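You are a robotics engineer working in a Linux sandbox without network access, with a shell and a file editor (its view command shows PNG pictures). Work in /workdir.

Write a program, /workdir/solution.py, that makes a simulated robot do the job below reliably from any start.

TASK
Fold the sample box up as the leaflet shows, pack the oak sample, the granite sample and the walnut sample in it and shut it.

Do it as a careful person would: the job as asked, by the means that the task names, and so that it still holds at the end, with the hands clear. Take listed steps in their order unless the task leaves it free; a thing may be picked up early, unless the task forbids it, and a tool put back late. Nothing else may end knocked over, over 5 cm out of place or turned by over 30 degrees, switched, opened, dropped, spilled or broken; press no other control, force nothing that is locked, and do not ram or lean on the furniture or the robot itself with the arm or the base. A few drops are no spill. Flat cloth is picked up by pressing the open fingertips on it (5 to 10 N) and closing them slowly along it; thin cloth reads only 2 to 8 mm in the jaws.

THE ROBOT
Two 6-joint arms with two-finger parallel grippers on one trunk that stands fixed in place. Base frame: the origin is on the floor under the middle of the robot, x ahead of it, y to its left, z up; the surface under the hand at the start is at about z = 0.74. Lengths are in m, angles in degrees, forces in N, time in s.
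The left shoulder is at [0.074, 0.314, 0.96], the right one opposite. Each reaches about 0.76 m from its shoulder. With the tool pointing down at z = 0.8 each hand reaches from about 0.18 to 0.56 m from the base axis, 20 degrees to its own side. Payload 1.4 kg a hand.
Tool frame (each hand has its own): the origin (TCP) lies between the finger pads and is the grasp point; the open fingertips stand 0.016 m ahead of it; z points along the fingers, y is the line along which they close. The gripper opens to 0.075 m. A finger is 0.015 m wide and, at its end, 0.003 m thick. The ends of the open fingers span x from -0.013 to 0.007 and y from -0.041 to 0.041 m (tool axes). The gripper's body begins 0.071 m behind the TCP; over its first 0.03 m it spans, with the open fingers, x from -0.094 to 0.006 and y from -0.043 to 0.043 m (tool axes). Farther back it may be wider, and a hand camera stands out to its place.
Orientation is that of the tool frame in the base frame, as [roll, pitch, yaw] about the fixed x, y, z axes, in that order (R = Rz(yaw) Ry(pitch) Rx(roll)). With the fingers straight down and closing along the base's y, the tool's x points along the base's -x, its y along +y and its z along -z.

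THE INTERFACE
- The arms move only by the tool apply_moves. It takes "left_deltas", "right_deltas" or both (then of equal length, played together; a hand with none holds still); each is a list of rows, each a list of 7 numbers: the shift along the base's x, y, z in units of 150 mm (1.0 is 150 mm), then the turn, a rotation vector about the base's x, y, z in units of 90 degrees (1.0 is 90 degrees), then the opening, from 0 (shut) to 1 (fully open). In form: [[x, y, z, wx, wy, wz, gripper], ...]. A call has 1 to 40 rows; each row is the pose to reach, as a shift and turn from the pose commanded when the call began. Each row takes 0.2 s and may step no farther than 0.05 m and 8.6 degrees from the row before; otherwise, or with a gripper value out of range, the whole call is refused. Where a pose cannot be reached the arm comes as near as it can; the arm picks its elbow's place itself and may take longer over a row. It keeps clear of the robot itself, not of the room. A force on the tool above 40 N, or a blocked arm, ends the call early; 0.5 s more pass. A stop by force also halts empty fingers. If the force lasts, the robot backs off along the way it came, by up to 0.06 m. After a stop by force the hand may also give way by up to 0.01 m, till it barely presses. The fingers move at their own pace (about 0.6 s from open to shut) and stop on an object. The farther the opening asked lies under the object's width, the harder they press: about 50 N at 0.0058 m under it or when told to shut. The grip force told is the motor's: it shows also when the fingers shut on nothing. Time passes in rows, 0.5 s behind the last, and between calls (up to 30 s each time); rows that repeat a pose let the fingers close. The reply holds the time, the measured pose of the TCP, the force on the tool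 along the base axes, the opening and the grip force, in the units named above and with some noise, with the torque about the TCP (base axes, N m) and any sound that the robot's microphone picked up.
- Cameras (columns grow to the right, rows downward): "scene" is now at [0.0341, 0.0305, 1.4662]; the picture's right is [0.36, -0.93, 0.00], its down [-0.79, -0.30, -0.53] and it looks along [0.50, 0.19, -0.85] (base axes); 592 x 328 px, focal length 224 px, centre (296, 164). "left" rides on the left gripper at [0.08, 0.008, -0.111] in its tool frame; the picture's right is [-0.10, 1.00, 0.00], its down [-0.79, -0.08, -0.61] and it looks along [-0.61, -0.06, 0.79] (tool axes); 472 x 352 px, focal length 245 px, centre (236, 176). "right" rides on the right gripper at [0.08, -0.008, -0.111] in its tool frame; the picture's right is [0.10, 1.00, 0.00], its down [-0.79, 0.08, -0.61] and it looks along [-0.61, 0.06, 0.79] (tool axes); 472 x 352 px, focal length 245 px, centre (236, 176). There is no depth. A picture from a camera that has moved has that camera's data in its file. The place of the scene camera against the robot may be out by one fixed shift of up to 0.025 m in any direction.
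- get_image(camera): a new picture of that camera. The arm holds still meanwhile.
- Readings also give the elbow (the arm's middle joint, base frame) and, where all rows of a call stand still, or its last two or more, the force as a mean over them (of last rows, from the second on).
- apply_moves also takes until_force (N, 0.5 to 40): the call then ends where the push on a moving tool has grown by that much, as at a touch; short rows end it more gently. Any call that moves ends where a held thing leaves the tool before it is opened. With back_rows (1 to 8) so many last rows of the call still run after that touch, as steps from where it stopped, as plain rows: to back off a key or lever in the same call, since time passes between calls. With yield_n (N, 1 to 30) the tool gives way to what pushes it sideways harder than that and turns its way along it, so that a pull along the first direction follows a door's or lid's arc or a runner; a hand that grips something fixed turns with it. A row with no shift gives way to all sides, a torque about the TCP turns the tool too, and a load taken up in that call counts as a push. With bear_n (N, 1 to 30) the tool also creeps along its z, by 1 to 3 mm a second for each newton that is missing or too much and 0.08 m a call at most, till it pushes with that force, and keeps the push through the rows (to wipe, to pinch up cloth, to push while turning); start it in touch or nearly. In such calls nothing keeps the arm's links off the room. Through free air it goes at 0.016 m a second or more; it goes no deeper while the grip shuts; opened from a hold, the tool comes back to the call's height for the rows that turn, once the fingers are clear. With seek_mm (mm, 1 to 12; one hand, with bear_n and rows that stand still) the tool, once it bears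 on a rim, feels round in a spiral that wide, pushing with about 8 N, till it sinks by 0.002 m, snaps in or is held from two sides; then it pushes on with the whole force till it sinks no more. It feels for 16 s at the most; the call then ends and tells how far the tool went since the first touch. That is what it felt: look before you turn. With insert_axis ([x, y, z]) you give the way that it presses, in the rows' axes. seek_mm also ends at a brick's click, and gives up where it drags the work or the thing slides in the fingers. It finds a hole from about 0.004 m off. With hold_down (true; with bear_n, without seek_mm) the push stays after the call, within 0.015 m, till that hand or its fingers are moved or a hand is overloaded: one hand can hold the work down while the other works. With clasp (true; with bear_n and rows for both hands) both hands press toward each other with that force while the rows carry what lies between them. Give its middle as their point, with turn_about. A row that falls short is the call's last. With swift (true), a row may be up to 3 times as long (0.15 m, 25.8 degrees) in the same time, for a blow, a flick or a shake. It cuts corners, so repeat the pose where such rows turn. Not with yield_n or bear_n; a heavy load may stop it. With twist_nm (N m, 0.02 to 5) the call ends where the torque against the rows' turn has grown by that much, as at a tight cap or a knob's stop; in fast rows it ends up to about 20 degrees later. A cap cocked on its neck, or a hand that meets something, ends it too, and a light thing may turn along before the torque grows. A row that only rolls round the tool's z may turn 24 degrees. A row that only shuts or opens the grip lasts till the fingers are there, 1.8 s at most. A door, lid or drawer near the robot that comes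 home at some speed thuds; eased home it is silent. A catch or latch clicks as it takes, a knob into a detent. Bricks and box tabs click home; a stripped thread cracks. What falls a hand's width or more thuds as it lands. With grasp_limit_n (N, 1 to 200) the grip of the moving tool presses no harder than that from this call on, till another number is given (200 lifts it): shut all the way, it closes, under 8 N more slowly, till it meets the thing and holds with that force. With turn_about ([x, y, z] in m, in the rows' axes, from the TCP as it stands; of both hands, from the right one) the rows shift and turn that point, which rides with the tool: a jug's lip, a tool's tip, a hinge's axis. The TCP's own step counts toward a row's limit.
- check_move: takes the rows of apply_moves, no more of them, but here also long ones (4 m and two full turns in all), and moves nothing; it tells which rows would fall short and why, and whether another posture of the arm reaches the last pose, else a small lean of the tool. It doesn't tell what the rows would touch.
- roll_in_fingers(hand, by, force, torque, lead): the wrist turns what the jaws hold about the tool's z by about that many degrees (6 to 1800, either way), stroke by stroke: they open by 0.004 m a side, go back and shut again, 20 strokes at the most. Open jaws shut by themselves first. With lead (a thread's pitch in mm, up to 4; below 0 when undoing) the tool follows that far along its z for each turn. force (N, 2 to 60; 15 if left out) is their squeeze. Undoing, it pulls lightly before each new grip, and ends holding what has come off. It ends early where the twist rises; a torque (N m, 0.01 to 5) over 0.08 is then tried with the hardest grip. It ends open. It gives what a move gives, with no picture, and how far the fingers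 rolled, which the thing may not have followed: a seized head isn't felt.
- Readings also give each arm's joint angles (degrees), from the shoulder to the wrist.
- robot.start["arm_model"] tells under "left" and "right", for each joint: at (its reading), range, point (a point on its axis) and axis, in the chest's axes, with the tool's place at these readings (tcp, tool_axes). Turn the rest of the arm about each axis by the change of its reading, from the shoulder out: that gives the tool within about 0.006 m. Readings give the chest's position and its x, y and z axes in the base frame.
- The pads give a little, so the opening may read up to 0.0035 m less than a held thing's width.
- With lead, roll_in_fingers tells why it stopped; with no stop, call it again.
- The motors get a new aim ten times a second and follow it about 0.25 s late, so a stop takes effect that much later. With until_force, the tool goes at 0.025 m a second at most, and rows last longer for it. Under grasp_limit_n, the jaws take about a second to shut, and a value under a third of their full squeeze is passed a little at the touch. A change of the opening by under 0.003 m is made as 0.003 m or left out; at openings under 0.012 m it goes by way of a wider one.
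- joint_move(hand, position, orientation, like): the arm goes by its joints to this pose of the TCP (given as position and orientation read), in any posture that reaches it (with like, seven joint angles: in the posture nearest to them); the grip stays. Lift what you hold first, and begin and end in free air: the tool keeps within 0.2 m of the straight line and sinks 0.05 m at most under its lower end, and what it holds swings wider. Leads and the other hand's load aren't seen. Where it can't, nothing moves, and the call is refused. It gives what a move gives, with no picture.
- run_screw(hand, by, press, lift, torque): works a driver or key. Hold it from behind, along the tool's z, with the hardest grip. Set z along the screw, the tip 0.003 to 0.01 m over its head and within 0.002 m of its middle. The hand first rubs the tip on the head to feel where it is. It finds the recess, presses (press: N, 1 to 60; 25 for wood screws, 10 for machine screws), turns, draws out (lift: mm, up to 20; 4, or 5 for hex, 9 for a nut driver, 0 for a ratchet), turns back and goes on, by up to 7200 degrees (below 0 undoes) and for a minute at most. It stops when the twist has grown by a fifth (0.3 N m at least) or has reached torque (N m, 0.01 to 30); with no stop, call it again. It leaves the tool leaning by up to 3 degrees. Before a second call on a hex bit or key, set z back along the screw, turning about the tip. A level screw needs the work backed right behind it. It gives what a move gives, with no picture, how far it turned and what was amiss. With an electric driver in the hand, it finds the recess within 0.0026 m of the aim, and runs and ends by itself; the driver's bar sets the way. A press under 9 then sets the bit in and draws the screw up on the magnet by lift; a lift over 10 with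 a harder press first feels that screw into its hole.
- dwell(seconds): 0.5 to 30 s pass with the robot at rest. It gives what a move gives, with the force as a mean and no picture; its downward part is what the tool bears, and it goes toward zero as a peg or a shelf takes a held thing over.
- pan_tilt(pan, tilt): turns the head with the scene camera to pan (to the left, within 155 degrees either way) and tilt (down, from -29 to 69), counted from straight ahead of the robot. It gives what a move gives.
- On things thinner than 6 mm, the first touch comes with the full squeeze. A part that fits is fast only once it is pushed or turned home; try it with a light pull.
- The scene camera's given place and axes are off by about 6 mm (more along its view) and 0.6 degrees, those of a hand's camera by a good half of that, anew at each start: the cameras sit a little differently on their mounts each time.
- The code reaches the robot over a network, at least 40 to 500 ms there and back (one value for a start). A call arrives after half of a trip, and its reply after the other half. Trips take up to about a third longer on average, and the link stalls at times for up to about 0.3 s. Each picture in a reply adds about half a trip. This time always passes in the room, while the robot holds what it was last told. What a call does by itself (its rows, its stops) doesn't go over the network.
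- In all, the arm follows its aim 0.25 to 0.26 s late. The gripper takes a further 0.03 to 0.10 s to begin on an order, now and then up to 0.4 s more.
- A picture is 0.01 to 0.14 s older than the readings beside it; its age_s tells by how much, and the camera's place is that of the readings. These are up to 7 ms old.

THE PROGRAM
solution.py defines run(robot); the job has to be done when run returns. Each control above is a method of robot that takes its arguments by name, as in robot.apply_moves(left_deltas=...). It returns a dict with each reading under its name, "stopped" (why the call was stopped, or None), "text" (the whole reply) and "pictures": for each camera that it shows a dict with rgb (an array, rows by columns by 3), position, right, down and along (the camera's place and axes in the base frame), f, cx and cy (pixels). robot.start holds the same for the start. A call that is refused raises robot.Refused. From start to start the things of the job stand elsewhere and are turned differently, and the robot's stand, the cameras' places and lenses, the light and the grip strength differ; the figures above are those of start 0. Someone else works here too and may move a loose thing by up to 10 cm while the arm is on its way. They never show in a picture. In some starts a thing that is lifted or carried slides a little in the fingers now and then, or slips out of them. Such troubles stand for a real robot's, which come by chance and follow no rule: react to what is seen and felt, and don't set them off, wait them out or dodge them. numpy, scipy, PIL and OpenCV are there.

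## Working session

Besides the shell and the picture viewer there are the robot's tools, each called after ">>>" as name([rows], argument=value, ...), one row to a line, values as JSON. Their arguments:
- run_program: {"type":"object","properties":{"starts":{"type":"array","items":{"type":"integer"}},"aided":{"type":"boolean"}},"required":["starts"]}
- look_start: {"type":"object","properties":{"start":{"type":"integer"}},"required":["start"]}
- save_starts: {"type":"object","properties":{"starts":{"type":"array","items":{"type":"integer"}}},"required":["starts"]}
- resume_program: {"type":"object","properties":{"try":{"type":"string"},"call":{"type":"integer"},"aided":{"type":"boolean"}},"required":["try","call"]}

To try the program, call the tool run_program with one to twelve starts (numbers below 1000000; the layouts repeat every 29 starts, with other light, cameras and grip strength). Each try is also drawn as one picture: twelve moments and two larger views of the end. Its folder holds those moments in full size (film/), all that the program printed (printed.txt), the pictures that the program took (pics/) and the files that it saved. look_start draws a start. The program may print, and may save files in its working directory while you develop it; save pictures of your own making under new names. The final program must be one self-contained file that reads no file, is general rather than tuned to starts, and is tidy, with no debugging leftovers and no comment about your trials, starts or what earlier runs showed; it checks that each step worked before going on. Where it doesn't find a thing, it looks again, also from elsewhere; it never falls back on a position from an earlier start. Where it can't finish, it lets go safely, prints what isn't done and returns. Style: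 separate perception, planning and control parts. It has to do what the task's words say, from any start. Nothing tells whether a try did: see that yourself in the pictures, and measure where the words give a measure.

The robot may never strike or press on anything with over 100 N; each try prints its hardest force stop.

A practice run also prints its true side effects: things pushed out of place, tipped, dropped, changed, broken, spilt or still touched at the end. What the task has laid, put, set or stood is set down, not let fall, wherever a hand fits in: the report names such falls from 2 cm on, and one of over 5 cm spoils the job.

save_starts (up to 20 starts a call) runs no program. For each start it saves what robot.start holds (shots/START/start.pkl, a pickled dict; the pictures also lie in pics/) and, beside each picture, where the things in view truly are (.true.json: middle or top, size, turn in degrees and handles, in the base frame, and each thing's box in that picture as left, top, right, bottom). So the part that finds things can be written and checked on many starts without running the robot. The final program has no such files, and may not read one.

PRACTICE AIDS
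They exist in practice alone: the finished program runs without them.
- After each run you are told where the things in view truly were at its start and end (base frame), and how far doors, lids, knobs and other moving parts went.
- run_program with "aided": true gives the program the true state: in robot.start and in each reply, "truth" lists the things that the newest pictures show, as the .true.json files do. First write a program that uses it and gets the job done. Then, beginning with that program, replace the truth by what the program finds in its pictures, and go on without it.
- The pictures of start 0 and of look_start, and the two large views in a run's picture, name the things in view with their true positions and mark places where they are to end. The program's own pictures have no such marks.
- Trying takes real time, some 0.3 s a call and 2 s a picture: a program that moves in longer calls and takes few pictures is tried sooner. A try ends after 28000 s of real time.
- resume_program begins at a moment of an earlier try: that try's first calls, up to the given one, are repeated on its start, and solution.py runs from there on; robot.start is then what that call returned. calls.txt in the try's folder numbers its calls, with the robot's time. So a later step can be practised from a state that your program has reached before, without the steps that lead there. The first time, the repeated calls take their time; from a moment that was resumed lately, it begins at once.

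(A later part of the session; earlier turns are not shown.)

>>> run_program(starts=[116,174,123,101,146,147,128,133,135,137,139,141], aided=true)

```text
start 116: the program ran to its end; ended at 291 s after 151 calls; force stops 1, the hardest at 40 N; side effects: work tee was pushed out of place; sample box right side is still touched; work tee is still touched; picture: runs/100_start116/film.png
truly, at the start (base frame, m): sample box middle [0.408, -0.082, 0.742], turned -97.0 degrees; oak sample middle [0.595, 0.387, 0.76], turned 175.0 degrees; sample box inside top [0.409, -0.083, 0.744], turned -97.0 degrees; granite sample middle [0.586, 0.281, 0.76], turned 175.0 degrees; walnut sample middle [0.577, 0.175, 0.759], turned 175.0 degrees; sample box wall top middle [0.28, -0.066, 0.742], turned to -0.0 degrees (shut 90.0, open 0.0); sample box inner wall middle [0.252, -0.062, 0.743], turned to -0.0 degrees (shut 90.0, open 0.0); sample box front wall middle [0.307, -0.069, 0.742], turned to -0.0 degrees (shut 90.0, open 0.0); sample box left front ear middle [0.322, 0.056, 0.744], turned to 1.6 degrees (shut 90.0, open 0.0); orange work t-shirt middle [0.387, 0.223, 0.751], its own corners (two of the hem, then the upper outer ends) [[0.342, 0.38, 0.749], [0.434, 0.38, 0.75], [0.487, 0.278, 0.75], [0.286, 0.278, 0.75]], the middle of its top edge [0.387, 0.406, 0.742], 28% lying open; sample box right front ear middle [0.29, -0.194, 0.742], turned to -0.0 degrees (shut 90.0, open 0.0); sample box left side middle [0.424, 0.043, 0.743], turned to 0.1 degrees (shut 90.0, open 0.0); sample box right side middle [0.391, -0.207, 0.742], turned to 0.0 degrees (shut 90.0, open 0.0); sample box back wall middle [0.508, -0.095, 0.742], turned to 0.0 degrees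 (shut 90.0, open 0.0); sample box left back ear middle [0.524, 0.03, 0.743], turned to -0.0 degrees (shut 90.0, open 0.0); sample box right back ear middle [0.491, -0.22, 0.742], turned to 0.0 degrees (shut 90.0, open 0.0)
truly, at the end (base frame, m): sample box middle [0.413, -0.205, 0.745], turned -96.0 degrees; oak sample middle [0.595, 0.387, 0.76], turned 175.0 degrees; sample box inside top [0.415, -0.206, 0.747], turned -96.0 degrees; granite sample middle [0.586, 0.281, 0.76], turned 175.0 degrees; walnut sample middle [0.577, 0.175, 0.759], turned 175.0 degrees; sample box right side middle [0.403, -0.313, 0.769], turned to 75.5 degrees (shut 90.0, open 0.0); sample box right front ear middle [0.301, -0.302, 0.774], turned to -0.1 degrees (shut 90.0, open 0.0); sample box left front ear middle [0.324, -0.069, 0.749], turned to -4.3 degrees (shut 90.0, open 0.0); sample box front wall middle [0.313, -0.195, 0.75], turned to 0.3 degrees (shut 90.0, open 0.0); orange work t-shirt middle [0.391, 0.112, 0.751], its own corners (two of the hem, then the upper outer ends) [[0.346, 0.27, 0.748], [0.436, 0.269, 0.75], [0.488, 0.165, 0.75], [0.292, 0.166, 0.749]], the middle of its top edge [0.391, 0.295, 0.742], 27% lying open; sample box wall top middle [0.285, -0.192, 0.752], turned to -0.0 degrees (shut 90.0, open 0.0); sample box left side middle [0.426, -0.08, 0.746], turned to 2.1 degrees (shut 90.0, open 0.0); sample box right back ear middle [0.503, -0.323, 0.764], turned to 0.3 degrees (shut 90.0, open 0.0); sample box inner wall middle [0.258, -0.189, 0.753], turned to 0.0 degrees (shut 90.0, open 0.0); sample box back wall middle [0.514, -0.216, 0.742], turned to 2.6 degrees (shut 90.0, open 0.0); sample box left back ear middle [0.526, -0.091, 0.742],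 turned to 2.3 degrees (shut 90.0, open 0.0)
truly, parts that move: sample box wall top turns from 90 (shut) to 0 (open) degrees: -0 at the start, -0.1 to -0 on the way, -0 at the end; sample box inner wall turns from 90 (shut) to 0 (open) degrees: -0 at the start, -0 to -0 on the way, 0 at the end; sample box front wall turns from 90 (shut) to 0 (open) degrees: -0 at the start, -0.2 to 0.4 on the way, 0.3 at the end; sample box left front ear turns from 90 (shut) to 0 (open) degrees: 1.6 at the start, -5.7 to 3.1 on the way, -4.3 at the end; sample box right front ear turns from 90 (shut) to 0 (open) degrees: -0 at the start, -0.1 to -0 on the way, -0.1 at the end; sample box left side turns from 90 (shut) to 0 (open) degrees: 0.1 at the start, 0.1 to 2.3 on the way, 2.1 at the end; sample box right side turns from 90 (shut) to 0 (open) degrees: 0 at the start, 0 to 103.8 on the way, 75.5 at the end; sample box back wall turns from 90 (shut) to 0 (open) degrees: 0 at the start, -0.5 to 2.7 on the way, 2.6 at the end
[43] says: stopped in row 6 (right hand): the force on the tool passed its limit at 40 N (the readings are from after the stop); the commanded pose is now the measured one
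[84] says: stopped in row 23 (right hand): the held thing left the tool; the commanded pose is now the measured one
[101] tug [-5. 58.  8.] [-4. 13.  2.] [ 4. -7. -9.] [ 1. -9. 15.]
[102] tug [ 1. 11.  4.] [-4.  1.  2.] [  2. -11. -10.] [ 1.  1. 21.]
[110] search at 0.406 -0.113 -7 off [-0.1 -0.3] 0.4 t0
[126] tug [-5. 52.  7.] [-4. 13.  2.] [ 2. -6. -8.] [-0. -5. 15.]
[127] tug [-2.  9.  3.] [-5.  0.  1.] [ 1. -9. -9.] [-1. -1. 23.]
[135] search at 0.405 -0.151 -7 off [ 1.3 -0.5] 0.3 t1
[151] tug [-8. 52.  7.] [-5. 14.  2.] [ 3. -6. -9.] [ 0. -7. 14.]
[152] LATE in 1
0@0 1@25 2100s

start 174: the program ran to its end; ended at 315 s after 156 calls; force stops 2, the hardest at 40 N; side effects: work tee was pushed out of place; sample box right side is still touched; work tee is still touched; picture: runs/100_start174/film.png
truly, at the start (base frame, m): sample box middle [0.408, -0.082, 0.742], turned -97.0 degrees; oak sample middle [0.595, 0.387, 0.76], turned 175.0 degrees; sample box inside top [0.409, -0.082, 0.744], turned -97.0 degrees; granite sample middle [0.586, 0.281, 0.76], turned 175.0 degrees; walnut sample middle [0.577, 0.176, 0.759], turned 175.0 degrees; sample box front wall middle [0.307, -0.069, 0.742], turned to -0.0 degrees (shut 90.0, open 0.0); sample box wall top middle [0.28, -0.066, 0.742], turned to -0.0 degrees (shut 90.0, open 0.0); sample box inner wall middle [0.252, -0.062, 0.743], turned to -0.0 degrees (shut 90.0, open 0.0); sample box right front ear middle [0.29, -0.194, 0.742], turned to -0.0 degrees (shut 90.0, open 0.0); sample box left front ear middle [0.322, 0.056, 0.744], turned to 1.6 degrees (shut 90.0, open 0.0); sample box right side middle [0.392, -0.207, 0.742], turned to 0.0 degrees (shut 90.0, open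 0.0); sample box left side middle [0.424, 0.043, 0.743], turned to 0.1 degrees (shut 90.0, open 0.0); sample box back wall middle [0.508, -0.095, 0.742], turned to 0.0 degrees (shut 90.0, open 0.0); sample box right back ear middle [0.491, -0.22, 0.742], turned to 0.0 degrees (shut 90.0, open 0.0); sample box left back ear middle [0.524, 0.03, 0.743], turned to -0.0 degrees (shut 90.0, open 0.0); sample box lid middle [0.603, -0.107, 0.742], turned to 0.0 degrees (shut 90.0, open 0.0)
truly, at the end (base frame, m): sample box middle [0.42, -0.161, 0.743], turned -97.0 degrees; oak sample middle [0.595, 0.387, 0.76], turned 175.0 degrees; sample box inside top [0.422, -0.161, 0.744], turned -97.0 degrees; granite sample middle [0.586, 0.281, 0.76], turned 175.0 degrees; walnut sample middle [0.577, 0.176, 0.759], turned 175.0 degrees; sample box right side middle [0.407, -0.271, 0.766], turned to 68.0 degrees (shut 90.0, open 0.0); sample box right front ear middle [0.305, -0.259, 0.767], turned to -1.2 degrees (shut 90.0, open 0.0); sample box left front ear middle [0.334, -0.023, 0.745], turned to 0.6 degrees (shut 90.0, open 0.0); orange work t-shirt middle [0.398, 0.151, 0.751], its own corners (two of the hem, then the upper outer ends) [[0.357, 0.308, 0.748], [0.444, 0.306, 0.75], [0.495, 0.202, 0.75], [0.3, 0.207, 0.749]], the middle of its top edge [0.401, 0.333, 0.742], 27% lying open; sample box front wall middle [0.32, -0.148, 0.744], turned to 0.0 degrees (shut 90.0, open 0.0); sample box left side middle [0.435, -0.035, 0.743], turned to 1.1 degrees (shut 90.0, open 0.0); sample box right back ear middle [0.507, -0.283, 0.764], turned to -1.2 degrees (shut 90.0, open 0.0); sample box wall top middle [0.292, -0.145, 0.745], turned to -0.0 degrees (shut 90.0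, open 0.0); sample box inner wall middle [0.265, -0.142, 0.745], turned to -0.0 degrees (shut 90.0, open 0.0); sample box back wall middle [0.521, -0.173, 0.742], turned to 0.8 degrees (shut 90.0, open 0.0); sample box left back ear middle [0.535, -0.048, 0.742], turned to 1.3 degrees (shut 90.0, open 0.0)
truly, parts that move: sample box front wall turns from 90 (shut) to 0 (open) degrees: -0 at the start, -0.1 to 0.3 on the way, 0 at the end; sample box wall top turns from 90 (shut) to 0 (open) degrees: -0 at the start, -0.1 to -0 on the way, -0 at the end; sample box inner wall turns from 90 (shut) to 0 (open) degrees: -0 at the start, -0 to -0 on the way, -0 at the end; sample box right front ear turns from 90 (shut) to 0 (open) degrees: -0 at the start, -1.3 to -0 on the way, -1.2 at the end; sample box left front ear turns from 90 (shut) to 0 (open) degrees: 1.6 at the start, -3.1 to 2.7 on the way, 0.6 at the end; sample box right side turns from 90 (shut) to 0 (open) degrees: 0 at the start, 0 to 89.2 on the way, 68 at the end; sample box left side turns from 90 (shut) to 0 (open) degrees: 0.1 at the start, 0.1 to 2 on the way, 1.1 at the end; sample box back wall turns from 90 (shut) to 0 (open) degrees: 0 at the start, 0 to 2.1 on the way, 0.8 at the end
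[55] says: stopped in row 8 (right hand): the force on the tool passed its limit at 40 N (the readings are from after the stop); the commanded pose is now the measured one
[84] says: stopped in row 9 (right hand): the force on the tool passed its limit at 40 N (the readings are from after the stop); the commanded pose is now the measured one
[129] tug [-3. 59.  7.] [-6. 14. -0.] [ 4. -7. -9.] [ 1. -7. 17.]
[130] tug [ 1. 12.  3.] [-2.  1.  1.] [  4. -11.  -9.] [-1. -0. 21.]
[138] search at 0.412 -0.108 -8 off [1.2 0.3] -0.1 t0 FE+ -0/2
[154] says: stopped in row 16 (left hand): the arm was blocked; the commanded pose is now the measured one
[155] tug [-0. -2. -1.] [-5.  2.  1.] [  5. -13. -10.] [-2. -5. 17.]
[157] LATE in 1
0@0 1@25 2094s

start 123: the program ran to its end; ended at 304 s after 159 calls; force stops 2, the hardest at 40 N; side effects: work tee was pushed out of place; sample box right side is still touched; work tee is still touched; picture: runs/100_start123/film.png
truly, at the start (base frame, m): sample box middle [0.418, -0.229, 0.742], turned -114.0 degrees; oak sample middle [0.651, 0.146, 0.758], turned -179.0 degrees; sample box inside top [0.419, -0.23, 0.744], turned -114.0 degrees; granite sample middle [0.654, 0.04, 0.758], turned -179.0 degrees; walnut sample middle [0.656, -0.066, 0.758], turned -179.0 degrees; sample box front wall middle [0.325, -0.189, 0.742], turned to -0.1 degrees (shut 90.0, open 0.0); sample box wall top middle [0.3, -0.177, 0.742], turned to -0.0 degrees (shut 90.0, open 0.0); sample box right front ear middle [0.273, -0.304, 0.742], turned to -0.0 degrees (shut 90.0, open 0.0); sample box inner wall middle [0.275, -0.166, 0.742], turned to -0.0 degrees (shut 90.0, open 0.0); sample box right side middle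 [0.367, -0.345, 0.742], turned to 0.0 degrees (shut 90.0, open 0.0); sample box left front ear middle [0.375, -0.073, 0.744], turned to 1.0 degrees (shut 90.0, open 0.0); sample box back wall middle [0.511, -0.27, 0.742], turned to 0.0 degrees (shut 90.0, open 0.0); sample box left side middle [0.469, -0.114, 0.743], turned to 0.0 degrees (shut 90.0, open 0.0); sample box right back ear middle [0.459, -0.385, 0.742], turned to 0.1 degrees (shut 90.0, open 0.0); sample box left back ear middle [0.561, -0.155, 0.743], turned to -0.0 degrees (shut 90.0, open 0.0); sample box lid middle [0.598, -0.309, 0.742], turned to 0.0 degrees (shut 90.0, open 0.0)
truly, at the end (base frame, m): sample box middle [0.426, -0.304, 0.751], turned -115.0 degrees; oak sample middle [0.651, 0.146, 0.758], turned -179.0 degrees; sample box inside top [0.427, -0.305, 0.753], turned -115.0 degrees; granite sample middle [0.654, 0.04, 0.758], turned -179.0 degrees; walnut sample middle [0.656, -0.066, 0.758], turned -179.0 degrees; sample box right side middle [0.382, -0.404, 0.775], turned to 72.2 degrees (shut 90.0, open 0.0); sample box right front ear middle [0.289, -0.361, 0.784], turned to -1.1 degrees (shut 90.0, open 0.0); orange work t-shirt middle [0.433, 0.004, 0.751], its own corners (two of the hem, then the upper outer ends) [[0.381, 0.159, 0.748], [0.473, 0.164, 0.75], [0.53, 0.063, 0.75], [0.332, 0.054, 0.749]], the middle of its top edge [0.425, 0.188, 0.742], 27% lying open; sample box right back ear middle [0.473, -0.446, 0.766], turned to -0.0 degrees (shut 90.0, open 0.0); sample box front wall middle [0.334, -0.262, 0.761], turned to 0.3 degrees (shut 90.0, open 0.0); sample box back wall middle [0.517, -0.347, 0.743], turned to 2.7 degrees (shut 90.0, open 0.0); sample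 box left side middle [0.479, -0.19, 0.751], turned to 1.0 degrees (shut 90.0, open 0.0); sample box wall top middle [0.309, -0.25, 0.763], turned to 0.3 degrees (shut 90.0, open 0.0); sample box inner wall middle [0.284, -0.239, 0.766], turned to 0.2 degrees (shut 90.0, open 0.0); sample box right lid wing middle [0.559, -0.493, 0.743], turned to 0.2 degrees (shut 90.0, open 0.0); sample box lid middle [0.604, -0.387, 0.742], turned to 2.5 degrees (shut 90.0, open 0.0)
truly, parts that move: sample box front wall turns from 90 (shut) to 0 (open) degrees: -0.1 at the start, -1.8 to 0.8 on the way, 0.3 at the end; sample box wall top turns from 90 (shut) to 0 (open) degrees: -0 at the start, -0 to 0.3 on the way, 0.3 at the end; sample box right front ear turns from 90 (shut) to 0 (open) degrees: -0 at the start, -1.2 to -0 on the way, -1.1 at the end; sample box inner wall turns from 90 (shut) to 0 (open) degrees: -0 at the start, -0 to 0.2 on the way, 0.2 at the end; sample box right side turns from 90 (shut) to 0 (open) degrees: 0 at the start, 0 to 102.2 on the way, 72.2 at the end; sample box left front ear turns from 90 (shut) to 0 (open) degrees: 1 at the start, -0.2 to 1.8 on the way, -0.2 at the end; sample box back wall turns from 90 (shut) to 0 (open) degrees: 0 at the start, -0.1 to 4.1 on the way, 2.7 at the end; sample box left side turns from 90 (shut) to 0 (open) degrees: 0 at the start, -0.4 to 2 on the way, 1 at the end
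[45] says: stopped in row 9 (right hand): the force on the tool passed its limit at 40 N (the readings are from after the stop); the commanded pose is now the measured one
[62] says: stopped in row 8 (right hand): the force on the tool passed its limit at 40 N (the readings are from after the stop); the commanded pose is now the measured one
[103] says: stopped in row 23 (right hand): the held thing left the tool; the commanded pose is now the measured one
[132] says: stopped in row 16 (left hand): the arm was blocked; the commanded pose is now the measured one
[133] tug [-1. -4.  2.] [-2.  4.  1.] [  3. -29.  -5.] [-2. -4. 19.]
[143] search at 0.415 -0.247 -26 off [-0.2 -2.8] 0.5 t0 S- 67/63
[159] says: stopped in row 16 (left hand): the arm was blocked; the commanded pose is now the measured one
[160] LATE in 1
0@0 1@27 2118s

start 101: the program ran to its end; ended at 1062 s after 534 calls; force stops 1, the hardest at 40 N; side effects: sample box lid is still touched; picture: runs/100_start101/film.png
truly, at the start (base frame, m): sample box middle [0.374, -0.258, 0.742], turned -112.0 degrees; oak sample middle [0.586, 0.134, 0.758], turned 170.0 degrees; sample box inside top [0.375, -0.259, 0.743], turned -112.0 degrees; granite sample middle [0.568, 0.029, 0.758], turned 170.0 degrees; walnut sample middle [0.55, -0.075, 0.758], turned 170.0 degrees; sample box front wall middle [0.28, -0.22, 0.742], turned to -0.0 degrees (shut 90.0, open 0.0); sample box wall top middle [0.254, -0.21, 0.742], turned to -0.0 degrees (shut 90.0, open 0.0); sample box inner wall middle [0.229, -0.2, 0.742], turned to -0.0 degrees (shut 90.0, open 0.0); sample box left front ear middle [0.326, -0.103, 0.743], turned to 2.0 degrees (shut 90.0, open 0.0); sample box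 left side middle [0.421, -0.141, 0.742], turned to 0.0 degrees (shut 90.0, open 0.0); sample box right front ear middle [0.232, -0.337, 0.742], turned to -0.0 degrees (shut 90.0, open 0.0); sample box back wall middle [0.468, -0.296, 0.741], turned to 0.0 degrees (shut 90.0, open 0.0); sample box right side middle [0.326, -0.375, 0.742], turned to 0.0 degrees (shut 90.0, open 0.0); sample box left back ear middle [0.514, -0.179, 0.742], turned to 0.0 degrees (shut 90.0, open 0.0); sample box right back ear middle [0.42, -0.413, 0.741], turned to 0.0 degrees (shut 90.0, open 0.0); sample box leaflet middle [0.704, 0.41, 0.875], turned -90.0 degrees
truly, at the end (base frame, m): sample box middle [0.407, -0.428, 0.742], turned -7.0 degrees; oak sample middle [0.586, 0.134, 0.758], turned 170.0 degrees; sample box inside top [0.407, -0.426, 0.743], turned -7.0 degrees; granite sample middle [0.568, 0.029, 0.758], turned 170.0 degrees; walnut sample middle [0.55, -0.075, 0.758], turned 170.0 degrees; sample box lid flap middle [0.441, -0.141, 0.742], turned to 0.3 degrees (shut 90.0, open 0.0); sample box lid middle [0.43, -0.232, 0.741], turned to -0.0 degrees (shut 90.0, open 0.0); sample box inner wall middle [0.393, -0.548, 0.782], turned to 52.1 degrees (shut 90.0, open 0.0); sample box left front ear middle [0.318, -0.492, 0.774], turned to 88.1 degrees (shut 90.0, open 0.0); sample box front wall middle [0.395, -0.528, 0.747], turned to 13.5 degrees (shut 90.0, open 0.0); sample box wall top middle [0.392, -0.554, 0.756], turned to 41.9 degrees (shut 90.0, open 0.0); sample box right front ear middle [0.479, -0.51, 0.774], turned to 90.2 degrees (shut 90.0, open 0.0); sample box left lid wing middle [0.315, -0.216, 0.742], turned to 0.2 degrees (shut 90.0, open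 0.0); sample box left side middle [0.299, -0.415, 0.765], turned to 72.0 degrees (shut 90.0, open 0.0); sample box right lid wing middle [0.545, -0.243, 0.742], turned to 0.1 degrees (shut 90.0, open 0.0); sample box right side middle [0.515, -0.441, 0.765], turned to 72.4 degrees (shut 90.0, open 0.0)
truly, parts that move: sample box front wall turns from 90 (shut) to 0 (open) degrees: -0 at the start, -0.1 to 95.5 on the way, 13.5 at the end; sample box wall top turns from 90 (shut) to 0 (open) degrees: -0 at the start, -0.1 to 98.3 on the way, 41.9 at the end; sample box inner wall turns from 90 (shut) to 0 (open) degrees: -0 at the start, -0 to 109.2 on the way, 52.1 at the end; sample box left front ear turns from 90 (shut) to 0 (open) degrees: 2 at the start, -11.5 to 161.6 on the way, 88.1 at the end; sample box left side turns from 90 (shut) to 0 (open) degrees: 0 at the start, 0 to 93.3 on the way, 72 at the end; sample box right front ear turns from 90 (shut) to 0 (open) degrees: -0 at the start, -7.8 to 167.1 on the way, 90.2 at the end; sample box back wall turns from 90 (shut) to 0 (open) degrees: 0 at the start, -0.2 to 0.6 on the way, -0 at the end; sample box right side turns from 90 (shut) to 0 (open) degrees: 0 at the start, 0 to 95.8 on the way, 72.4 at the end
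[45] says: stopped in row 16 (right hand): the force on the tool passed its limit at 40 N (the readings are from after the stop); the commanded pose is now the measured one
[78] tug [4. 7. 5.] [-2.  3.  2.] [-7.  5. -4.] [-1. -4. 18.]
[79] tug [3. 3. 4.] [-1. -0. -2.] [-7.  2. -5.] [-1.  1. 27.]
[87] search at 0.366 -0.348 -22 off [ 0.6 -0. ] 0.4 t0
[93] freed -0.086 [array([336.,  69., 751.])]
[534] LATE in 5
0@0 1@27 2@156 3@241 4@309 5@398 2142s

start 146: the program ran to its end; ended at 1697 s after 779 calls; force stops 0; side effects: none; picture: runs/100_start146/film.png
truly, at the start (base frame, m): sample box middle [0.466, -0.3, 0.741], turned -102.0 degrees; oak sample middle [0.679, 0.131, 0.758], turned -180.0 degrees; sample box inside top [0.468, -0.301, 0.743], turned -102.0 degrees; granite sample middle [0.68, 0.025, 0.758], turned -180.0 degrees; walnut sample middle [0.68, -0.081, 0.758], turned -180.0 degrees; sample box inner wall middle [0.313, -0.267, 0.741], turned to -0.0 degrees (shut 90.0, open 0.0); sample box wall top middle [0.34, -0.273, 0.741], turned to -0.0 degrees (shut 90.0, open 0.0); sample box front wall middle [0.367, -0.279, 0.741], turned to -0.0 degrees (shut 90.0, open 0.0); sample box left front ear middle [0.392, -0.155, 0.741], turned to -0.0 degrees (shut 90.0, open 0.0); orange work t-shirt middle [0.437, 0.073, 0.751], its own corners (two of the hem, then the upper outer ends) [[0.392, 0.23, 0.749], [0.484, 0.23, 0.75], [0.537, 0.128, 0.75], [0.336, 0.128, 0.75]], the middle of its top edge [0.437, 0.256, 0.742], 28% lying open; sample box left side middle [0.493, -0.177, 0.741], turned to 0.0 degrees (shut 90.0, open 0.0); sample box right front ear middle [0.339, -0.402, 0.741], turned to -0.0 degrees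 (shut 90.0, open 0.0); sample box right side middle [0.44, -0.424, 0.741], turned to 0.0 degrees (shut 90.0, open 0.0); sample box back wall middle [0.565, -0.321, 0.741], turned to -0.0 degrees (shut 90.0, open 0.0); sample box left back ear middle [0.591, -0.198, 0.741], turned to 0.0 degrees (shut 90.0, open 0.0); sample box right back ear middle [0.538, -0.444, 0.741], turned to 0.0 degrees (shut 90.0, open 0.0)
truly, at the end (base frame, m): sample box inside top [0.333, -0.207, 0.743], turned -1.0 degrees; sample box wall top middle [0.332, -0.282, 0.791], turned to 89.2 degrees (shut 90.0, open 0.0); sample box front wall middle [0.332, -0.286, 0.766], turned to 89.4 degrees (shut 90.0, open 0.0); sample box inner wall middle [0.332, -0.279, 0.767], turned to 90.0 degrees (shut 90.0, open 0.0); sample box lid flap middle [0.332, -0.274, 0.767], turned to 85.7 degrees (shut 90.0, open 0.0); sample box lid middle [0.333, -0.202, 0.789], turned to 94.0 degrees (shut 90.0, open 0.0); sample box left side middle [0.232, -0.207, 0.766], turned to 89.7 degrees (shut 90.0, open 0.0); sample box left lid wing middle [0.236, -0.203, 0.77], turned to 90.2 degrees (shut 90.0, open 0.0); sample box right side middle [0.435, -0.211, 0.766], turned to 90.0 degrees (shut 90.0, open 0.0); orange work t-shirt middle [0.437, 0.073, 0.751], its own corners (two of the hem, then the upper outer ends) [[0.392, 0.23, 0.749], [0.484, 0.23, 0.75], [0.537, 0.128, 0.75], [0.336, 0.128, 0.75]], the middle of its top edge [0.437, 0.256, 0.742], 28% lying open; sample box back wall middle [0.335, -0.131, 0.766], turned to 87.5 degrees (shut 90.0, open 0.0)
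truly, parts that move: sample box inner wall turns from 90 (shut) to 0 (open) degrees: -0 at the start, -0.2 to 109.1 on the way, 90 at the end; sample box wall top turns from 90 (shut) to 0 (open) degrees: -0 at the start, -0.2 to 98.2 on the way, 89.2 at the end; sample box front wall turns from 90 (shut) to 0 (open) degrees: -0 at the start, -0 to 93.9 on the way, 89.4 at the end; sample box left front ear turns from 90 (shut) to 0 (open) degrees: -0 at the start, -13.9 to 161.7 on the way, 89.6 at the end; sample box left side turns from 90 (shut) to 0 (open) degrees: 0 at the start, 0 to 100.9 on the way, 89.7 at the end; sample box right front ear turns from 90 (shut) to 0 (open) degrees: -0 at the start, -8.2 to 165.3 on the way, 89.6 at the end; sample box right side turns from 90 (shut) to 0 (open) degrees: 0 at the start, 0 to 92.7 on the way, 90 at the end; sample box back wall turns from 90 (shut) to 0 (open) degrees: -0 at the start, -0.3 to 90.5 on the way, 87.5 at the end
[347] says: heard: click, click
[779] DONE
0@0 1@27 2@114 3@211 4@288 5@356 6@371 7@415 8@432 9@592 10@607 11@655 12@692 13@738 2165s

start 147: the program ran to its end; ended at 1566 s after 791 calls; force stops 0; side effects: none; picture: runs/100_start147/film.png
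truly, at the start (base frame, m): sample box middle [0.454, -0.297, 0.741], turned -126.0 degrees; oak sample middle [0.657, 0.135, 0.758], turned -178.0 degrees; sample box inside top [0.456, -0.298, 0.743], turned -126.0 degrees; granite sample middle [0.661, 0.029, 0.758], turned -178.0 degrees; walnut sample middle [0.665, -0.077, 0.758], turned -178.0 degrees; sample box inner wall middle [0.328, -0.204, 0.741], turned to -0.0 degrees (shut 90.0, open 0.0); sample box wall top middle [0.35, -0.22, 0.741], turned to -0.0 degrees (shut 90.0, open 0.0); sample box front wall middle [0.373, -0.236, 0.741], turned to -0.0 degrees (shut 90.0, open 0.0); sample box right front ear middle [0.297, -0.337, 0.741], turned to -0.0 degrees (shut 90.0, open 0.0); sample box left front ear middle [0.447, -0.134, 0.741], turned to -0.0 degrees (shut 90.0, open 0.0); sample box right side middle [0.379, -0.398, 0.741], turned to 0.0 degrees (shut 90.0, open 0.0); sample box left side middle [0.529, -0.195, 0.741], turned to 0.0 degrees (shut 90.0, open 0.0); sample box back wall middle [0.536, -0.357, 0.741], turned to -0.0 degrees (shut 90.0, open 0.0); sample box right back ear middle [0.461, -0.458, 0.741], turned to 0.0 degrees (shut 90.0, open 0.0); sample box left back ear middle [0.61, -0.255, 0.741], turned to 0.0 degrees (shut 90.0, open 0.0); orange work t-shirt middle [0.437, 0.073, 0.751], its own corners (two of the hem, then the upper outer ends) [[0.392, 0.23, 0.749], [0.484, 0.23, 0.75], [0.537, 0.128, 0.75], [0.336, 0.128, 0.75]], the middle of its top edge [0.437, 0.256, 0.742], 28% lying open
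truly, at the end (base frame, m): sample box inside top [0.345, -0.212, 0.743], turned -2.0 degrees; walnut sample middle [0.288, -0.196, 0.762], turned 176.0 degrees; sample box wall top middle [0.343, -0.287, 0.791], turned to 89.2 degrees (shut 90.0, open 0.0); sample box front wall middle [0.343, -0.29, 0.766], turned to 89.4 degrees (shut 90.0, open 0.0); sample box inner wall middle [0.343, -0.283, 0.767], turned to 90.0 degrees (shut 90.0, open 0.0); sample box lid flap middle [0.343, -0.278, 0.767], turned to 85.8 degrees (shut 90.0, open 0.0); sample box lid middle [0.345, -0.206, 0.789], turned to 93.9 degrees (shut 90.0, open 0.0); sample box left side middle [0.244, -0.21, 0.766], turned to 89.7 degrees (shut 90.0, open 0.0); sample box left lid wing middle [0.248, -0.206, 0.77], turned to 90.4 degrees (shut 90.0, open 0.0); orange work t-shirt middle [0.437, 0.073, 0.751], its own corners (two of the hem, then the upper outer ends) [[0.392, 0.23, 0.749], [0.484, 0.23, 0.75], [0.537, 0.128, 0.75], [0.336, 0.128, 0.75]], the middle of its top edge [0.437, 0.256, 0.742], 28% lying open; sample box right side middle [0.447, -0.216, 0.766], turned to 89.7 degrees (shut 90.0, open 0.0); sample box back wall middle [0.347, -0.136, 0.766], turned to 87.5 degrees (shut 90.0, open 0.0)
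truly, parts that move: sample box inner wall turns from 90 (shut) to 0 (open) degrees: -0 at the start, -0.3 to 109.2 on the way, 90 at the end; sample box wall top turns from 90 (shut) to 0 (open) degrees: -0 at the start, -0.3 to 98.2 on the way, 89.2 at the end; sample box front wall turns from 90 (shut) to 0 (open) degrees: -0 at the start, -0 to 91.3 on the way, 89.4 at the end; sample box right front ear turns from 90 (shut) to 0 (open) degrees: -0 at the start, -8.6 to 165.8 on the way, 89.6 at the end; sample box left front ear turns from 90 (shut) to 0 (open) degrees: -0 at the start, -11.8 to 161 on the way, 89.6 at the end; sample box right side turns from 90 (shut) to 0 (open) degrees: 0 at the start, 0 to 97.3 on the way, 89.7 at the end; sample box left side turns from 90 (shut) to 0 (open) degrees: 0 at the start, 0 to 95.3 on the way, 89.7 at the end; sample box back wall turns from 90 (shut) to 0 (open) degrees: -0 at the start, -0.7 to 90.5 on the way, 87.5 at the end
[338] says: heard: click, click
[791] DONE
0@0 1@27 2@126 3@223 4@300 5@347 6@362 7@406 8@423 9@570 10@585 11@610 12@703 13@770 2152s

start 128: the program ran to its end; ended at 1542 s after 633 calls; force stops 1, the hardest at 40 N; side effects: none; picture: runs/100_start128/film.png
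truly, at the start (base frame, m): sample box middle [0.447, -0.271, 0.741], turned -109.0 degrees; oak sample middle [0.56, 0.227, 0.758], turned 178.0 degrees; sample box inside top [0.448, -0.271, 0.743], turned -109.0 degrees; granite sample middle [0.557, 0.121, 0.758], turned 178.0 degrees; walnut sample middle [0.554, 0.015, 0.758], turned 178.0 degrees; orange work t-shirt middle [0.337, 0.173, 0.751], its own corners (two of the hem, then the upper outer ends) [[0.292, 0.33, 0.749], [0.384, 0.33, 0.75], [0.437, 0.228, 0.75], [0.236, 0.228, 0.75]], the middle of its top edge [0.337, 0.356, 0.742], 28% lying open; sample box wall top middle [0.325, -0.228, 0.741], turned to -0.0 degrees (shut 90.0, open 0.0); sample box front wall middle [0.351, -0.238, 0.741], turned to -0.0 degrees (shut 90.0, open 0.0); sample box inner wall middle [0.299, -0.219, 0.741], turned to -0.0 degrees (shut 90.0, open 0.0); sample box left front ear middle [0.391, -0.118, 0.741], turned to -0.0 degrees (shut 90.0, open 0.0); sample box left side middle [0.488, -0.152, 0.741], turned to 0.0 degrees (shut 90.0, open 0.0); sample box right front ear middle [0.308, -0.356, 0.741], turned to -0.0 degrees (shut 90.0, open 0.0); sample board middle [0.557, 0.121, 0.744], turned 178.0 degrees; sample box right side middle [0.405, -0.39, 0.741], turned to 0.0 degrees (shut 90.0, open 0.0); sample box back wall middle [0.542, -0.304, 0.741], turned to -0.0 degrees (shut 90.0, open 0.0); sample box left back ear middle [0.583, -0.185, 0.741], turned to 0.0 degrees (shut 90.0, open 0.0)
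truly, at the end (base frame, m): sample box middle [0.353, -0.16, 0.741], turned -1.0 degrees; walnut sample middle [0.298, -0.16, 0.752], turned -180.0 degrees; orange work t-shirt middle [0.337, 0.173, 0.751], its own corners (two of the hem, then the upper outer ends) [[0.292, 0.33, 0.749], [0.384, 0.33, 0.75], [0.437, 0.228, 0.75], [0.236, 0.228, 0.75]], the middle of its top edge [0.337, 0.356, 0.742], 28% lying open; sample box wall top middle [0.352, -0.233, 0.791], turned to 89.2 degrees (shut 90.0, open 0.0); sample box front wall middle [0.352, -0.237, 0.766], turned to 89.4 degrees (shut 90.0, open 0.0); sample box inner wall middle [0.352, -0.229, 0.767], turned to 90.0 degrees (shut 90.0, open 0.0); sample box lid flap middle [0.352, -0.225, 0.766], turned to 85.5 degrees (shut 90.0, open 0.0); sample box lid middle [0.353, -0.153, 0.788], turned to 94.2 degrees (shut 90.0, open 0.0); sample box left side middle [0.252, -0.158, 0.766], turned to 89.7 degrees (shut 90.0, open 0.0); sample box left lid wing middle [0.256, -0.154, 0.77], turned to 89.8 degrees (shut 90.0, open 0.0); sample box right lid wing middle [0.451, -0.157, 0.77], turned to 89.6 degrees (shut 90.0, open 0.0); sample box right side middle [0.455, -0.161, 0.766], turned to 90.6 degrees (shut 90.0, open 0.0); sample board middle [0.556, 0.121, 0.744], turned 175.0 degrees; sample box back wall middle [0.354, -0.082, 0.766], turned to 87.5 degrees (shut 90.0, open 0.0)
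truly, parts that move: sample box wall top turns from 90 (shut) to 0 (open) degrees: -0 at the start, -0.5 to 98.3 on the way, 89.2 at the end; sample box front wall turns from 90 (shut) to 0 (open) degrees: -0 at the start, -0.2 to 91.1 on the way, 89.4 at the end; sample box inner wall turns from 90 (shut) to 0 (open) degrees: -0 at the start, -0.6 to 108.5 on the way, 90 at the end; sample box left front ear turns from 90 (shut) to 0 (open) degrees: -0 at the start, -9.5 to 160.2 on the way, 89.6 at the end; sample box left side turns from 90 (shut) to 0 (open) degrees: 0 at the start, 0 to 91.6 on the way, 89.7 at the end; sample box right front ear turns from 90 (shut) to 0 (open) degrees: -0 at the start, -8.4 to 164.4 on the way, 89.6 at the end; sample box right side turns from 90 (shut) to 0 (open) degrees: 0 at the start, 0 to 96.6 on the way, 90.6 at the end; sample box back wall turns from 90 (shut) to 0 (open) degrees: -0 at the start, -0.3 to 90.5 on the way, 87.5 at the end
[144] says: stopped in row 15 (right hand): the force on the tool passed its limit at 40 N (the readings are from after the stop); the commanded pose is now the measured one
[324] says: heard: click, click
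[633] DONE
0@0 1@27 2@126 3@216 4@284 5@333 6@348 7@372 8@389 9@522 10@537 11@562 12@587 13@612 1872s

start 133: the program ran to its end; ended at 1484 s after 753 calls; force stops 2, the hardest at 46 N; side effects: none; picture: runs/100_start133/film.png
truly, at the start (base frame, m): sample box middle [0.45, -0.129, 0.741], turned -120.0 degrees; oak sample middle [0.626, 0.288, 0.758], turned 178.0 degrees; sample box inside top [0.452, -0.13, 0.743], turned -120.0 degrees; granite sample middle [0.623, 0.182, 0.758], turned 178.0 degrees; walnut sample middle [0.619, 0.076, 0.758], turned 178.0 degrees; sample box right front ear middle [0.298, -0.186, 0.741], turned to -0.0 degrees (shut 90.0, open 0.0); sample box right side middle [0.386, -0.238, 0.741], turned to 0.0 degrees (shut 90.0, open 0.0); orange work t-shirt middle [0.437, 0.223, 0.751], its own corners (two of the hem, then the upper outer ends) [[0.392, 0.38, 0.749], [0.484, 0.38, 0.75], [0.537, 0.278, 0.75], [0.336, 0.278, 0.75]], the middle of its top edge [0.437, 0.406, 0.742], 28% lying open; sample box front wall middle [0.363, -0.078, 0.741], turned to -0.0 degrees (shut 90.0, open 0.0); sample box wall top middle [0.339, -0.064, 0.741], turned to -0.0 degrees (shut 90.0, open 0.0); sample box inner wall middle [0.315, -0.05, 0.741], turned to -0.0 degrees (shut 90.0, open 0.0); sample box right back ear middle [0.473, -0.289, 0.741], turned to 0.0 degrees (shut 90.0, open 0.0); sample box back wall middle [0.538, -0.181, 0.741], turned to -0.0 degrees (shut 90.0, open 0.0); sample box left front ear middle [0.426, 0.031, 0.741], turned to -0.0 degrees (shut 90.0, open 0.0); sample box left side middle [0.514, -0.021, 0.741], turned to 0.0 degrees (shut 90.0, open 0.0); sample box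 left back ear middle [0.601, -0.072, 0.741], turned to 0.0 degrees (shut 90.0, open 0.0)
truly, at the end (base frame, m): sample box middle [0.363, -0.166, 0.741], turned 0.0 degrees; oak sample middle [0.426, -0.161, 0.752], turned 3.0 degrees; sample box inside top [0.363, -0.164, 0.743], turned 0.0 degrees; granite sample middle [0.376, -0.16, 0.752], turned -177.0 degrees; walnut sample middle [0.307, -0.162, 0.752], turned -178.0 degrees; orange work t-shirt middle [0.437, 0.223, 0.751], its own corners (two of the hem, then the upper outer ends) [[0.392, 0.38, 0.749], [0.484, 0.38, 0.75], [0.537, 0.278, 0.75], [0.336, 0.278, 0.75]], the middle of its top edge [0.437, 0.406, 0.742], 28% lying open; sample box wall top middle [0.363, -0.239, 0.791], turned to 89.2 degrees (shut 90.0, open 0.0); sample box left front ear middle [0.291, -0.239, 0.766], turned to 89.6 degrees (shut 90.0, open 0.0); sample box front wall middle [0.363, -0.243, 0.766], turned to 89.4 degrees (shut 90.0, open 0.0); sample box inner wall middle [0.363, -0.235, 0.767], turned to 89.9 degrees (shut 90.0, open 0.0); sample box lid flap middle [0.363, -0.231, 0.764], turned to 84.6 degrees (shut 90.0, open 0.0); sample box left side middle [0.262, -0.166, 0.766], turned to 89.7 degrees (shut 90.0, open 0.0); sample box lid middle [0.363, -0.159, 0.787], turned to 95.1 degrees (shut 90.0, open 0.0); sample box left lid wing middle [0.266, -0.161, 0.768], turned to 90.1 degrees (shut 90.0, open 0.0); sample box right side middle [0.464, -0.166, 0.766], turned to 90.9 degrees (shut 90.0, open 0.0); sample box left back ear middle [0.289, -0.092, 0.766], turned to 89.4 degrees (shut 90.0, open 0.0)
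truly, parts that move: sample box right front ear turns from 90 (shut) to 0 (open) degrees: -0 at the start, -9.1 to 163.9 on the way, 89.6 at the end; sample box right side turns from 90 (shut) to 0 (open) degrees: 0 at the start, 0 to 92.5 on the way, 90.9 at the end; sample box front wall turns from 90 (shut) to 0 (open) degrees: -0 at the start, -0.3 to 94.7 on the way, 89.4 at the end; sample box wall top turns from 90 (shut) to 0 (open) degrees: -0 at the start, -0.2 to 98 on the way, 89.2 at the end; sample box inner wall turns from 90 (shut) to 0 (open) degrees: -0 at the start, -0.3 to 108.2 on the way, 89.9 at the end; sample box right back ear turns from 90 (shut) to 0 (open) degrees: 0 at the start, -9.3 to 160.5 on the way, 87 at the end; sample box back wall turns from 90 (shut) to 0 (open) degrees: -0 at the start, -0.4 to 90.5 on the way, 87.6 at the end; sample box left front ear turns from 90 (shut) to 0 (open) degrees: -0 at the start, -9.1 to 158.7 on the way, 89.6 at the end
[362] says: stopped in row 10 (right hand): the held thing left the tool; the commanded pose is now the measured one
[365] says: heard: click, click
[676] says: stopped in row 4 (right hand): the force on the tool passed its limit at 45 N (the readings are from after the stop); the commanded pose is now the measured one
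[698] says: stopped in row 5 (right hand): the force on the tool passed its limit at 46 N (the readings are from after the stop); the commanded pose is now the measured one
[753] DONE
0@0 1@27 2@138 3@235 4@303 5@374 6@389 7@413 8@430 9@575 10@590 11@615 12@640 13@732 2343s

start 135: the program ran to its end; ended at 1685 s after 702 calls; force stops 1, the hardest at 40 N; side effects: none; picture: runs/100_start135/film.png
truly, at the start (base frame, m): sample box middle [0.313, -0.259, 0.741], turned -107.0 degrees; oak sample middle [0.563, 0.139, 0.758], turned 177.0 degrees; sample box inside top [0.314, -0.259, 0.743], turned -107.0 degrees; granite sample middle [0.557, 0.033, 0.758], turned 177.0 degrees; walnut sample middle [0.551, -0.073, 0.758], turned 177.0 degrees; sample box front wall middle [0.216, -0.229, 0.741], turned to -0.0 degrees (shut 90.0, open 0.0); sample box back wall middle [0.41, -0.288, 0.741], turned to -0.0 degrees (shut 90.0, open 0.0); orange work t-shirt middle [0.337, 0.073, 0.751], its own corners (two of the hem, then the upper outer ends) [[0.292, 0.23, 0.749], [0.384, 0.23, 0.75], [0.437, 0.128, 0.75], [0.236, 0.128, 0.75]], the middle of its top edge [0.337, 0.256, 0.742], 28% lying open; sample box left side middle [0.35, -0.138, 0.741], turned to 0.0 degrees (shut 90.0, open 0.0); sample box wall top middle [0.189, -0.221, 0.741], turned to -0.0 degrees (shut 90.0, open 0.0); sample box right side middle [0.276, -0.379, 0.741], turned to 0.0 degrees (shut 90.0, open 0.0); sample box left front ear middle [0.252, -0.108, 0.741], turned to -0.0 degrees (shut 90.0, open 0.0); sample box inner wall middle [0.163, -0.213, 0.741], turned to -0.0 degrees (shut 90.0, open 0.0); sample box left back ear middle [0.446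, -0.168, 0.741], turned to 0.0 degrees (shut 90.0, open 0.0); sample box right front ear middle [0.178, -0.349, 0.741], turned to -0.0 degrees (shut 90.0, open 0.0); sample box right back ear middle [0.372, -0.409, 0.741], turned to 0.0 degrees (shut 90.0, open 0.0)
truly, at the end (base frame, m): sample box inside top [0.354, -0.201, 0.743], turned 1.0 degrees; sample box wall top middle [0.355, -0.276, 0.791], turned to 88.9 degrees (shut 90.0, open 0.0); sample box front wall middle [0.355, -0.28, 0.766], turned to 89.4 degrees (shut 90.0, open 0.0); sample box inner wall middle [0.355, -0.273, 0.767], turned to 90.3 degrees (shut 90.0, open 0.0); sample box lid flap middle [0.354, -0.268, 0.764], turned to 84.8 degrees (shut 90.0, open 0.0); sample box left side middle [0.252, -0.204, 0.766], turned to 89.7 degrees (shut 90.0, open 0.0); orange work t-shirt middle [0.337, 0.073, 0.751], its own corners (two of the hem, then the upper outer ends) [[0.292, 0.23, 0.749], [0.384, 0.23, 0.75], [0.437, 0.128, 0.75], [0.236, 0.128, 0.75]], the middle of its top edge [0.337, 0.256, 0.742], 28% lying open; sample box lid middle [0.353, -0.196, 0.787], turned to 94.9 degrees (shut 90.0, open 0.0); sample box right side middle [0.455, -0.202, 0.766], turned to 89.7 degrees (shut 90.0, open 0.0); sample box back wall middle [0.352, -0.125, 0.766], turned to 87.6 degrees (shut 90.0, open 0.0)
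truly, parts that move: sample box front wall turns from 90 (shut) to 0 (open) degrees: -0 at the start, -0 to 90.8 on the way, 89.4 at the end; sample box back wall turns from 90 (shut) to 0 (open) degrees: -0 at the start, -0.2 to 90.5 on the way, 87.6 at the end; sample box left side turns from 90 (shut) to 0 (open) degrees: 0 at the start, 0 to 92.3 on the way, 89.7 at the end; sample box wall top turns from 90 (shut) to 0 (open) degrees: -0 at the start, -0 to 98.3 on the way, 88.9 at the end; sample box right side turns from 90 (shut) to 0 (open) degrees: 0 at the start, 0 to 93.4 on the way, 89.7 at the end; sample box left front ear turns from 90 (shut) to 0 (open) degrees: -0 at the start, -10.9 to 161.1 on the way, 89.6 at the end; sample box inner wall turns from 90 (shut) to 0 (open) degrees: -0 at the start, -0 to 110.1 on the way, 90.3 at the end; sample box left back ear turns from 90 (shut) to 0 (open) degrees: 0 at the start, -11 to 158.9 on the way, 89.4 at the end
[154] says: stopped in row 8 (right hand): the force on the tool passed its limit at 40 N (the readings are from after the stop); the commanded pose is now the measured one
[332] says: stopped in row 4 (right hand): the held thing left the tool; the commanded pose is now the measured one
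[348] says: heard: click, click
[702] DONE
0@0 1@27 2@126 3@226 4@294 5@343 6@358 7@402 8@419 9@579 10@594 11@619 12@644 13@681 2267s

start 137: the program ran to its end; ended at 1406 s after 671 calls; force stops 0; side effects: none; picture: runs/100_start137/film.png
truly, at the start (base frame, m): sample box middle [0.445, -0.369, 0.741], turned -113.0 degrees; oak sample middle [0.53, 0.194, 0.758], turned -179.0 degrees; sample box inside top [0.446, -0.37, 0.743], turned -113.0 degrees; granite sample middle [0.532, 0.088, 0.758], turned -179.0 degrees; walnut sample middle [0.534, -0.018, 0.758], turned -179.0 degrees; sample box left front ear middle [0.399, -0.213, 0.741], turned to -0.0 degrees (shut 90.0, open 0.0); sample box inner wall middle [0.301, -0.309, 0.741], turned to -0.0 degrees (shut 90.0, open 0.0); sample box wall top middle [0.326, -0.319, 0.741], turned to -0.0 degrees (shut 90.0, open 0.0); sample box front wall middle [0.351, -0.33, 0.741], turned to -0.0 degrees (shut 90.0, open 0.0); sample box left side middle [0.494, -0.253, 0.741], turned to 0.0 degrees (shut 90.0, open 0.0); sample box right front ear middle [0.301, -0.446, 0.741], turned to -0.0 degrees (shut 90.0, open 0.0); sample box right side middle [0.396, -0.486, 0.741], turned to 0.0 degrees (shut 90.0, open 0.0); sample box left back ear middle [0.586, -0.292, 0.741], turned to 0.0 degrees (shut 90.0, open 0.0); sample box back wall middle [0.538, -0.409, 0.741], turned to -0.0 degrees (shut 90.0, open 0.0); orange work t-shirt middle [0.337, 0.073, 0.751], its own corners (two of the hem, then the upper outer ends) [[0.292, 0.23, 0.749], [0.384, 0.23, 0.75], [0.437, 0.128, 0.75], [0.236, 0.128, 0.75]], the middle of its top edge [0.337, 0.256, 0.742], 28% lying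 open; sample box leaflet middle [0.704, 0.41, 0.875], turned -90.0 degrees
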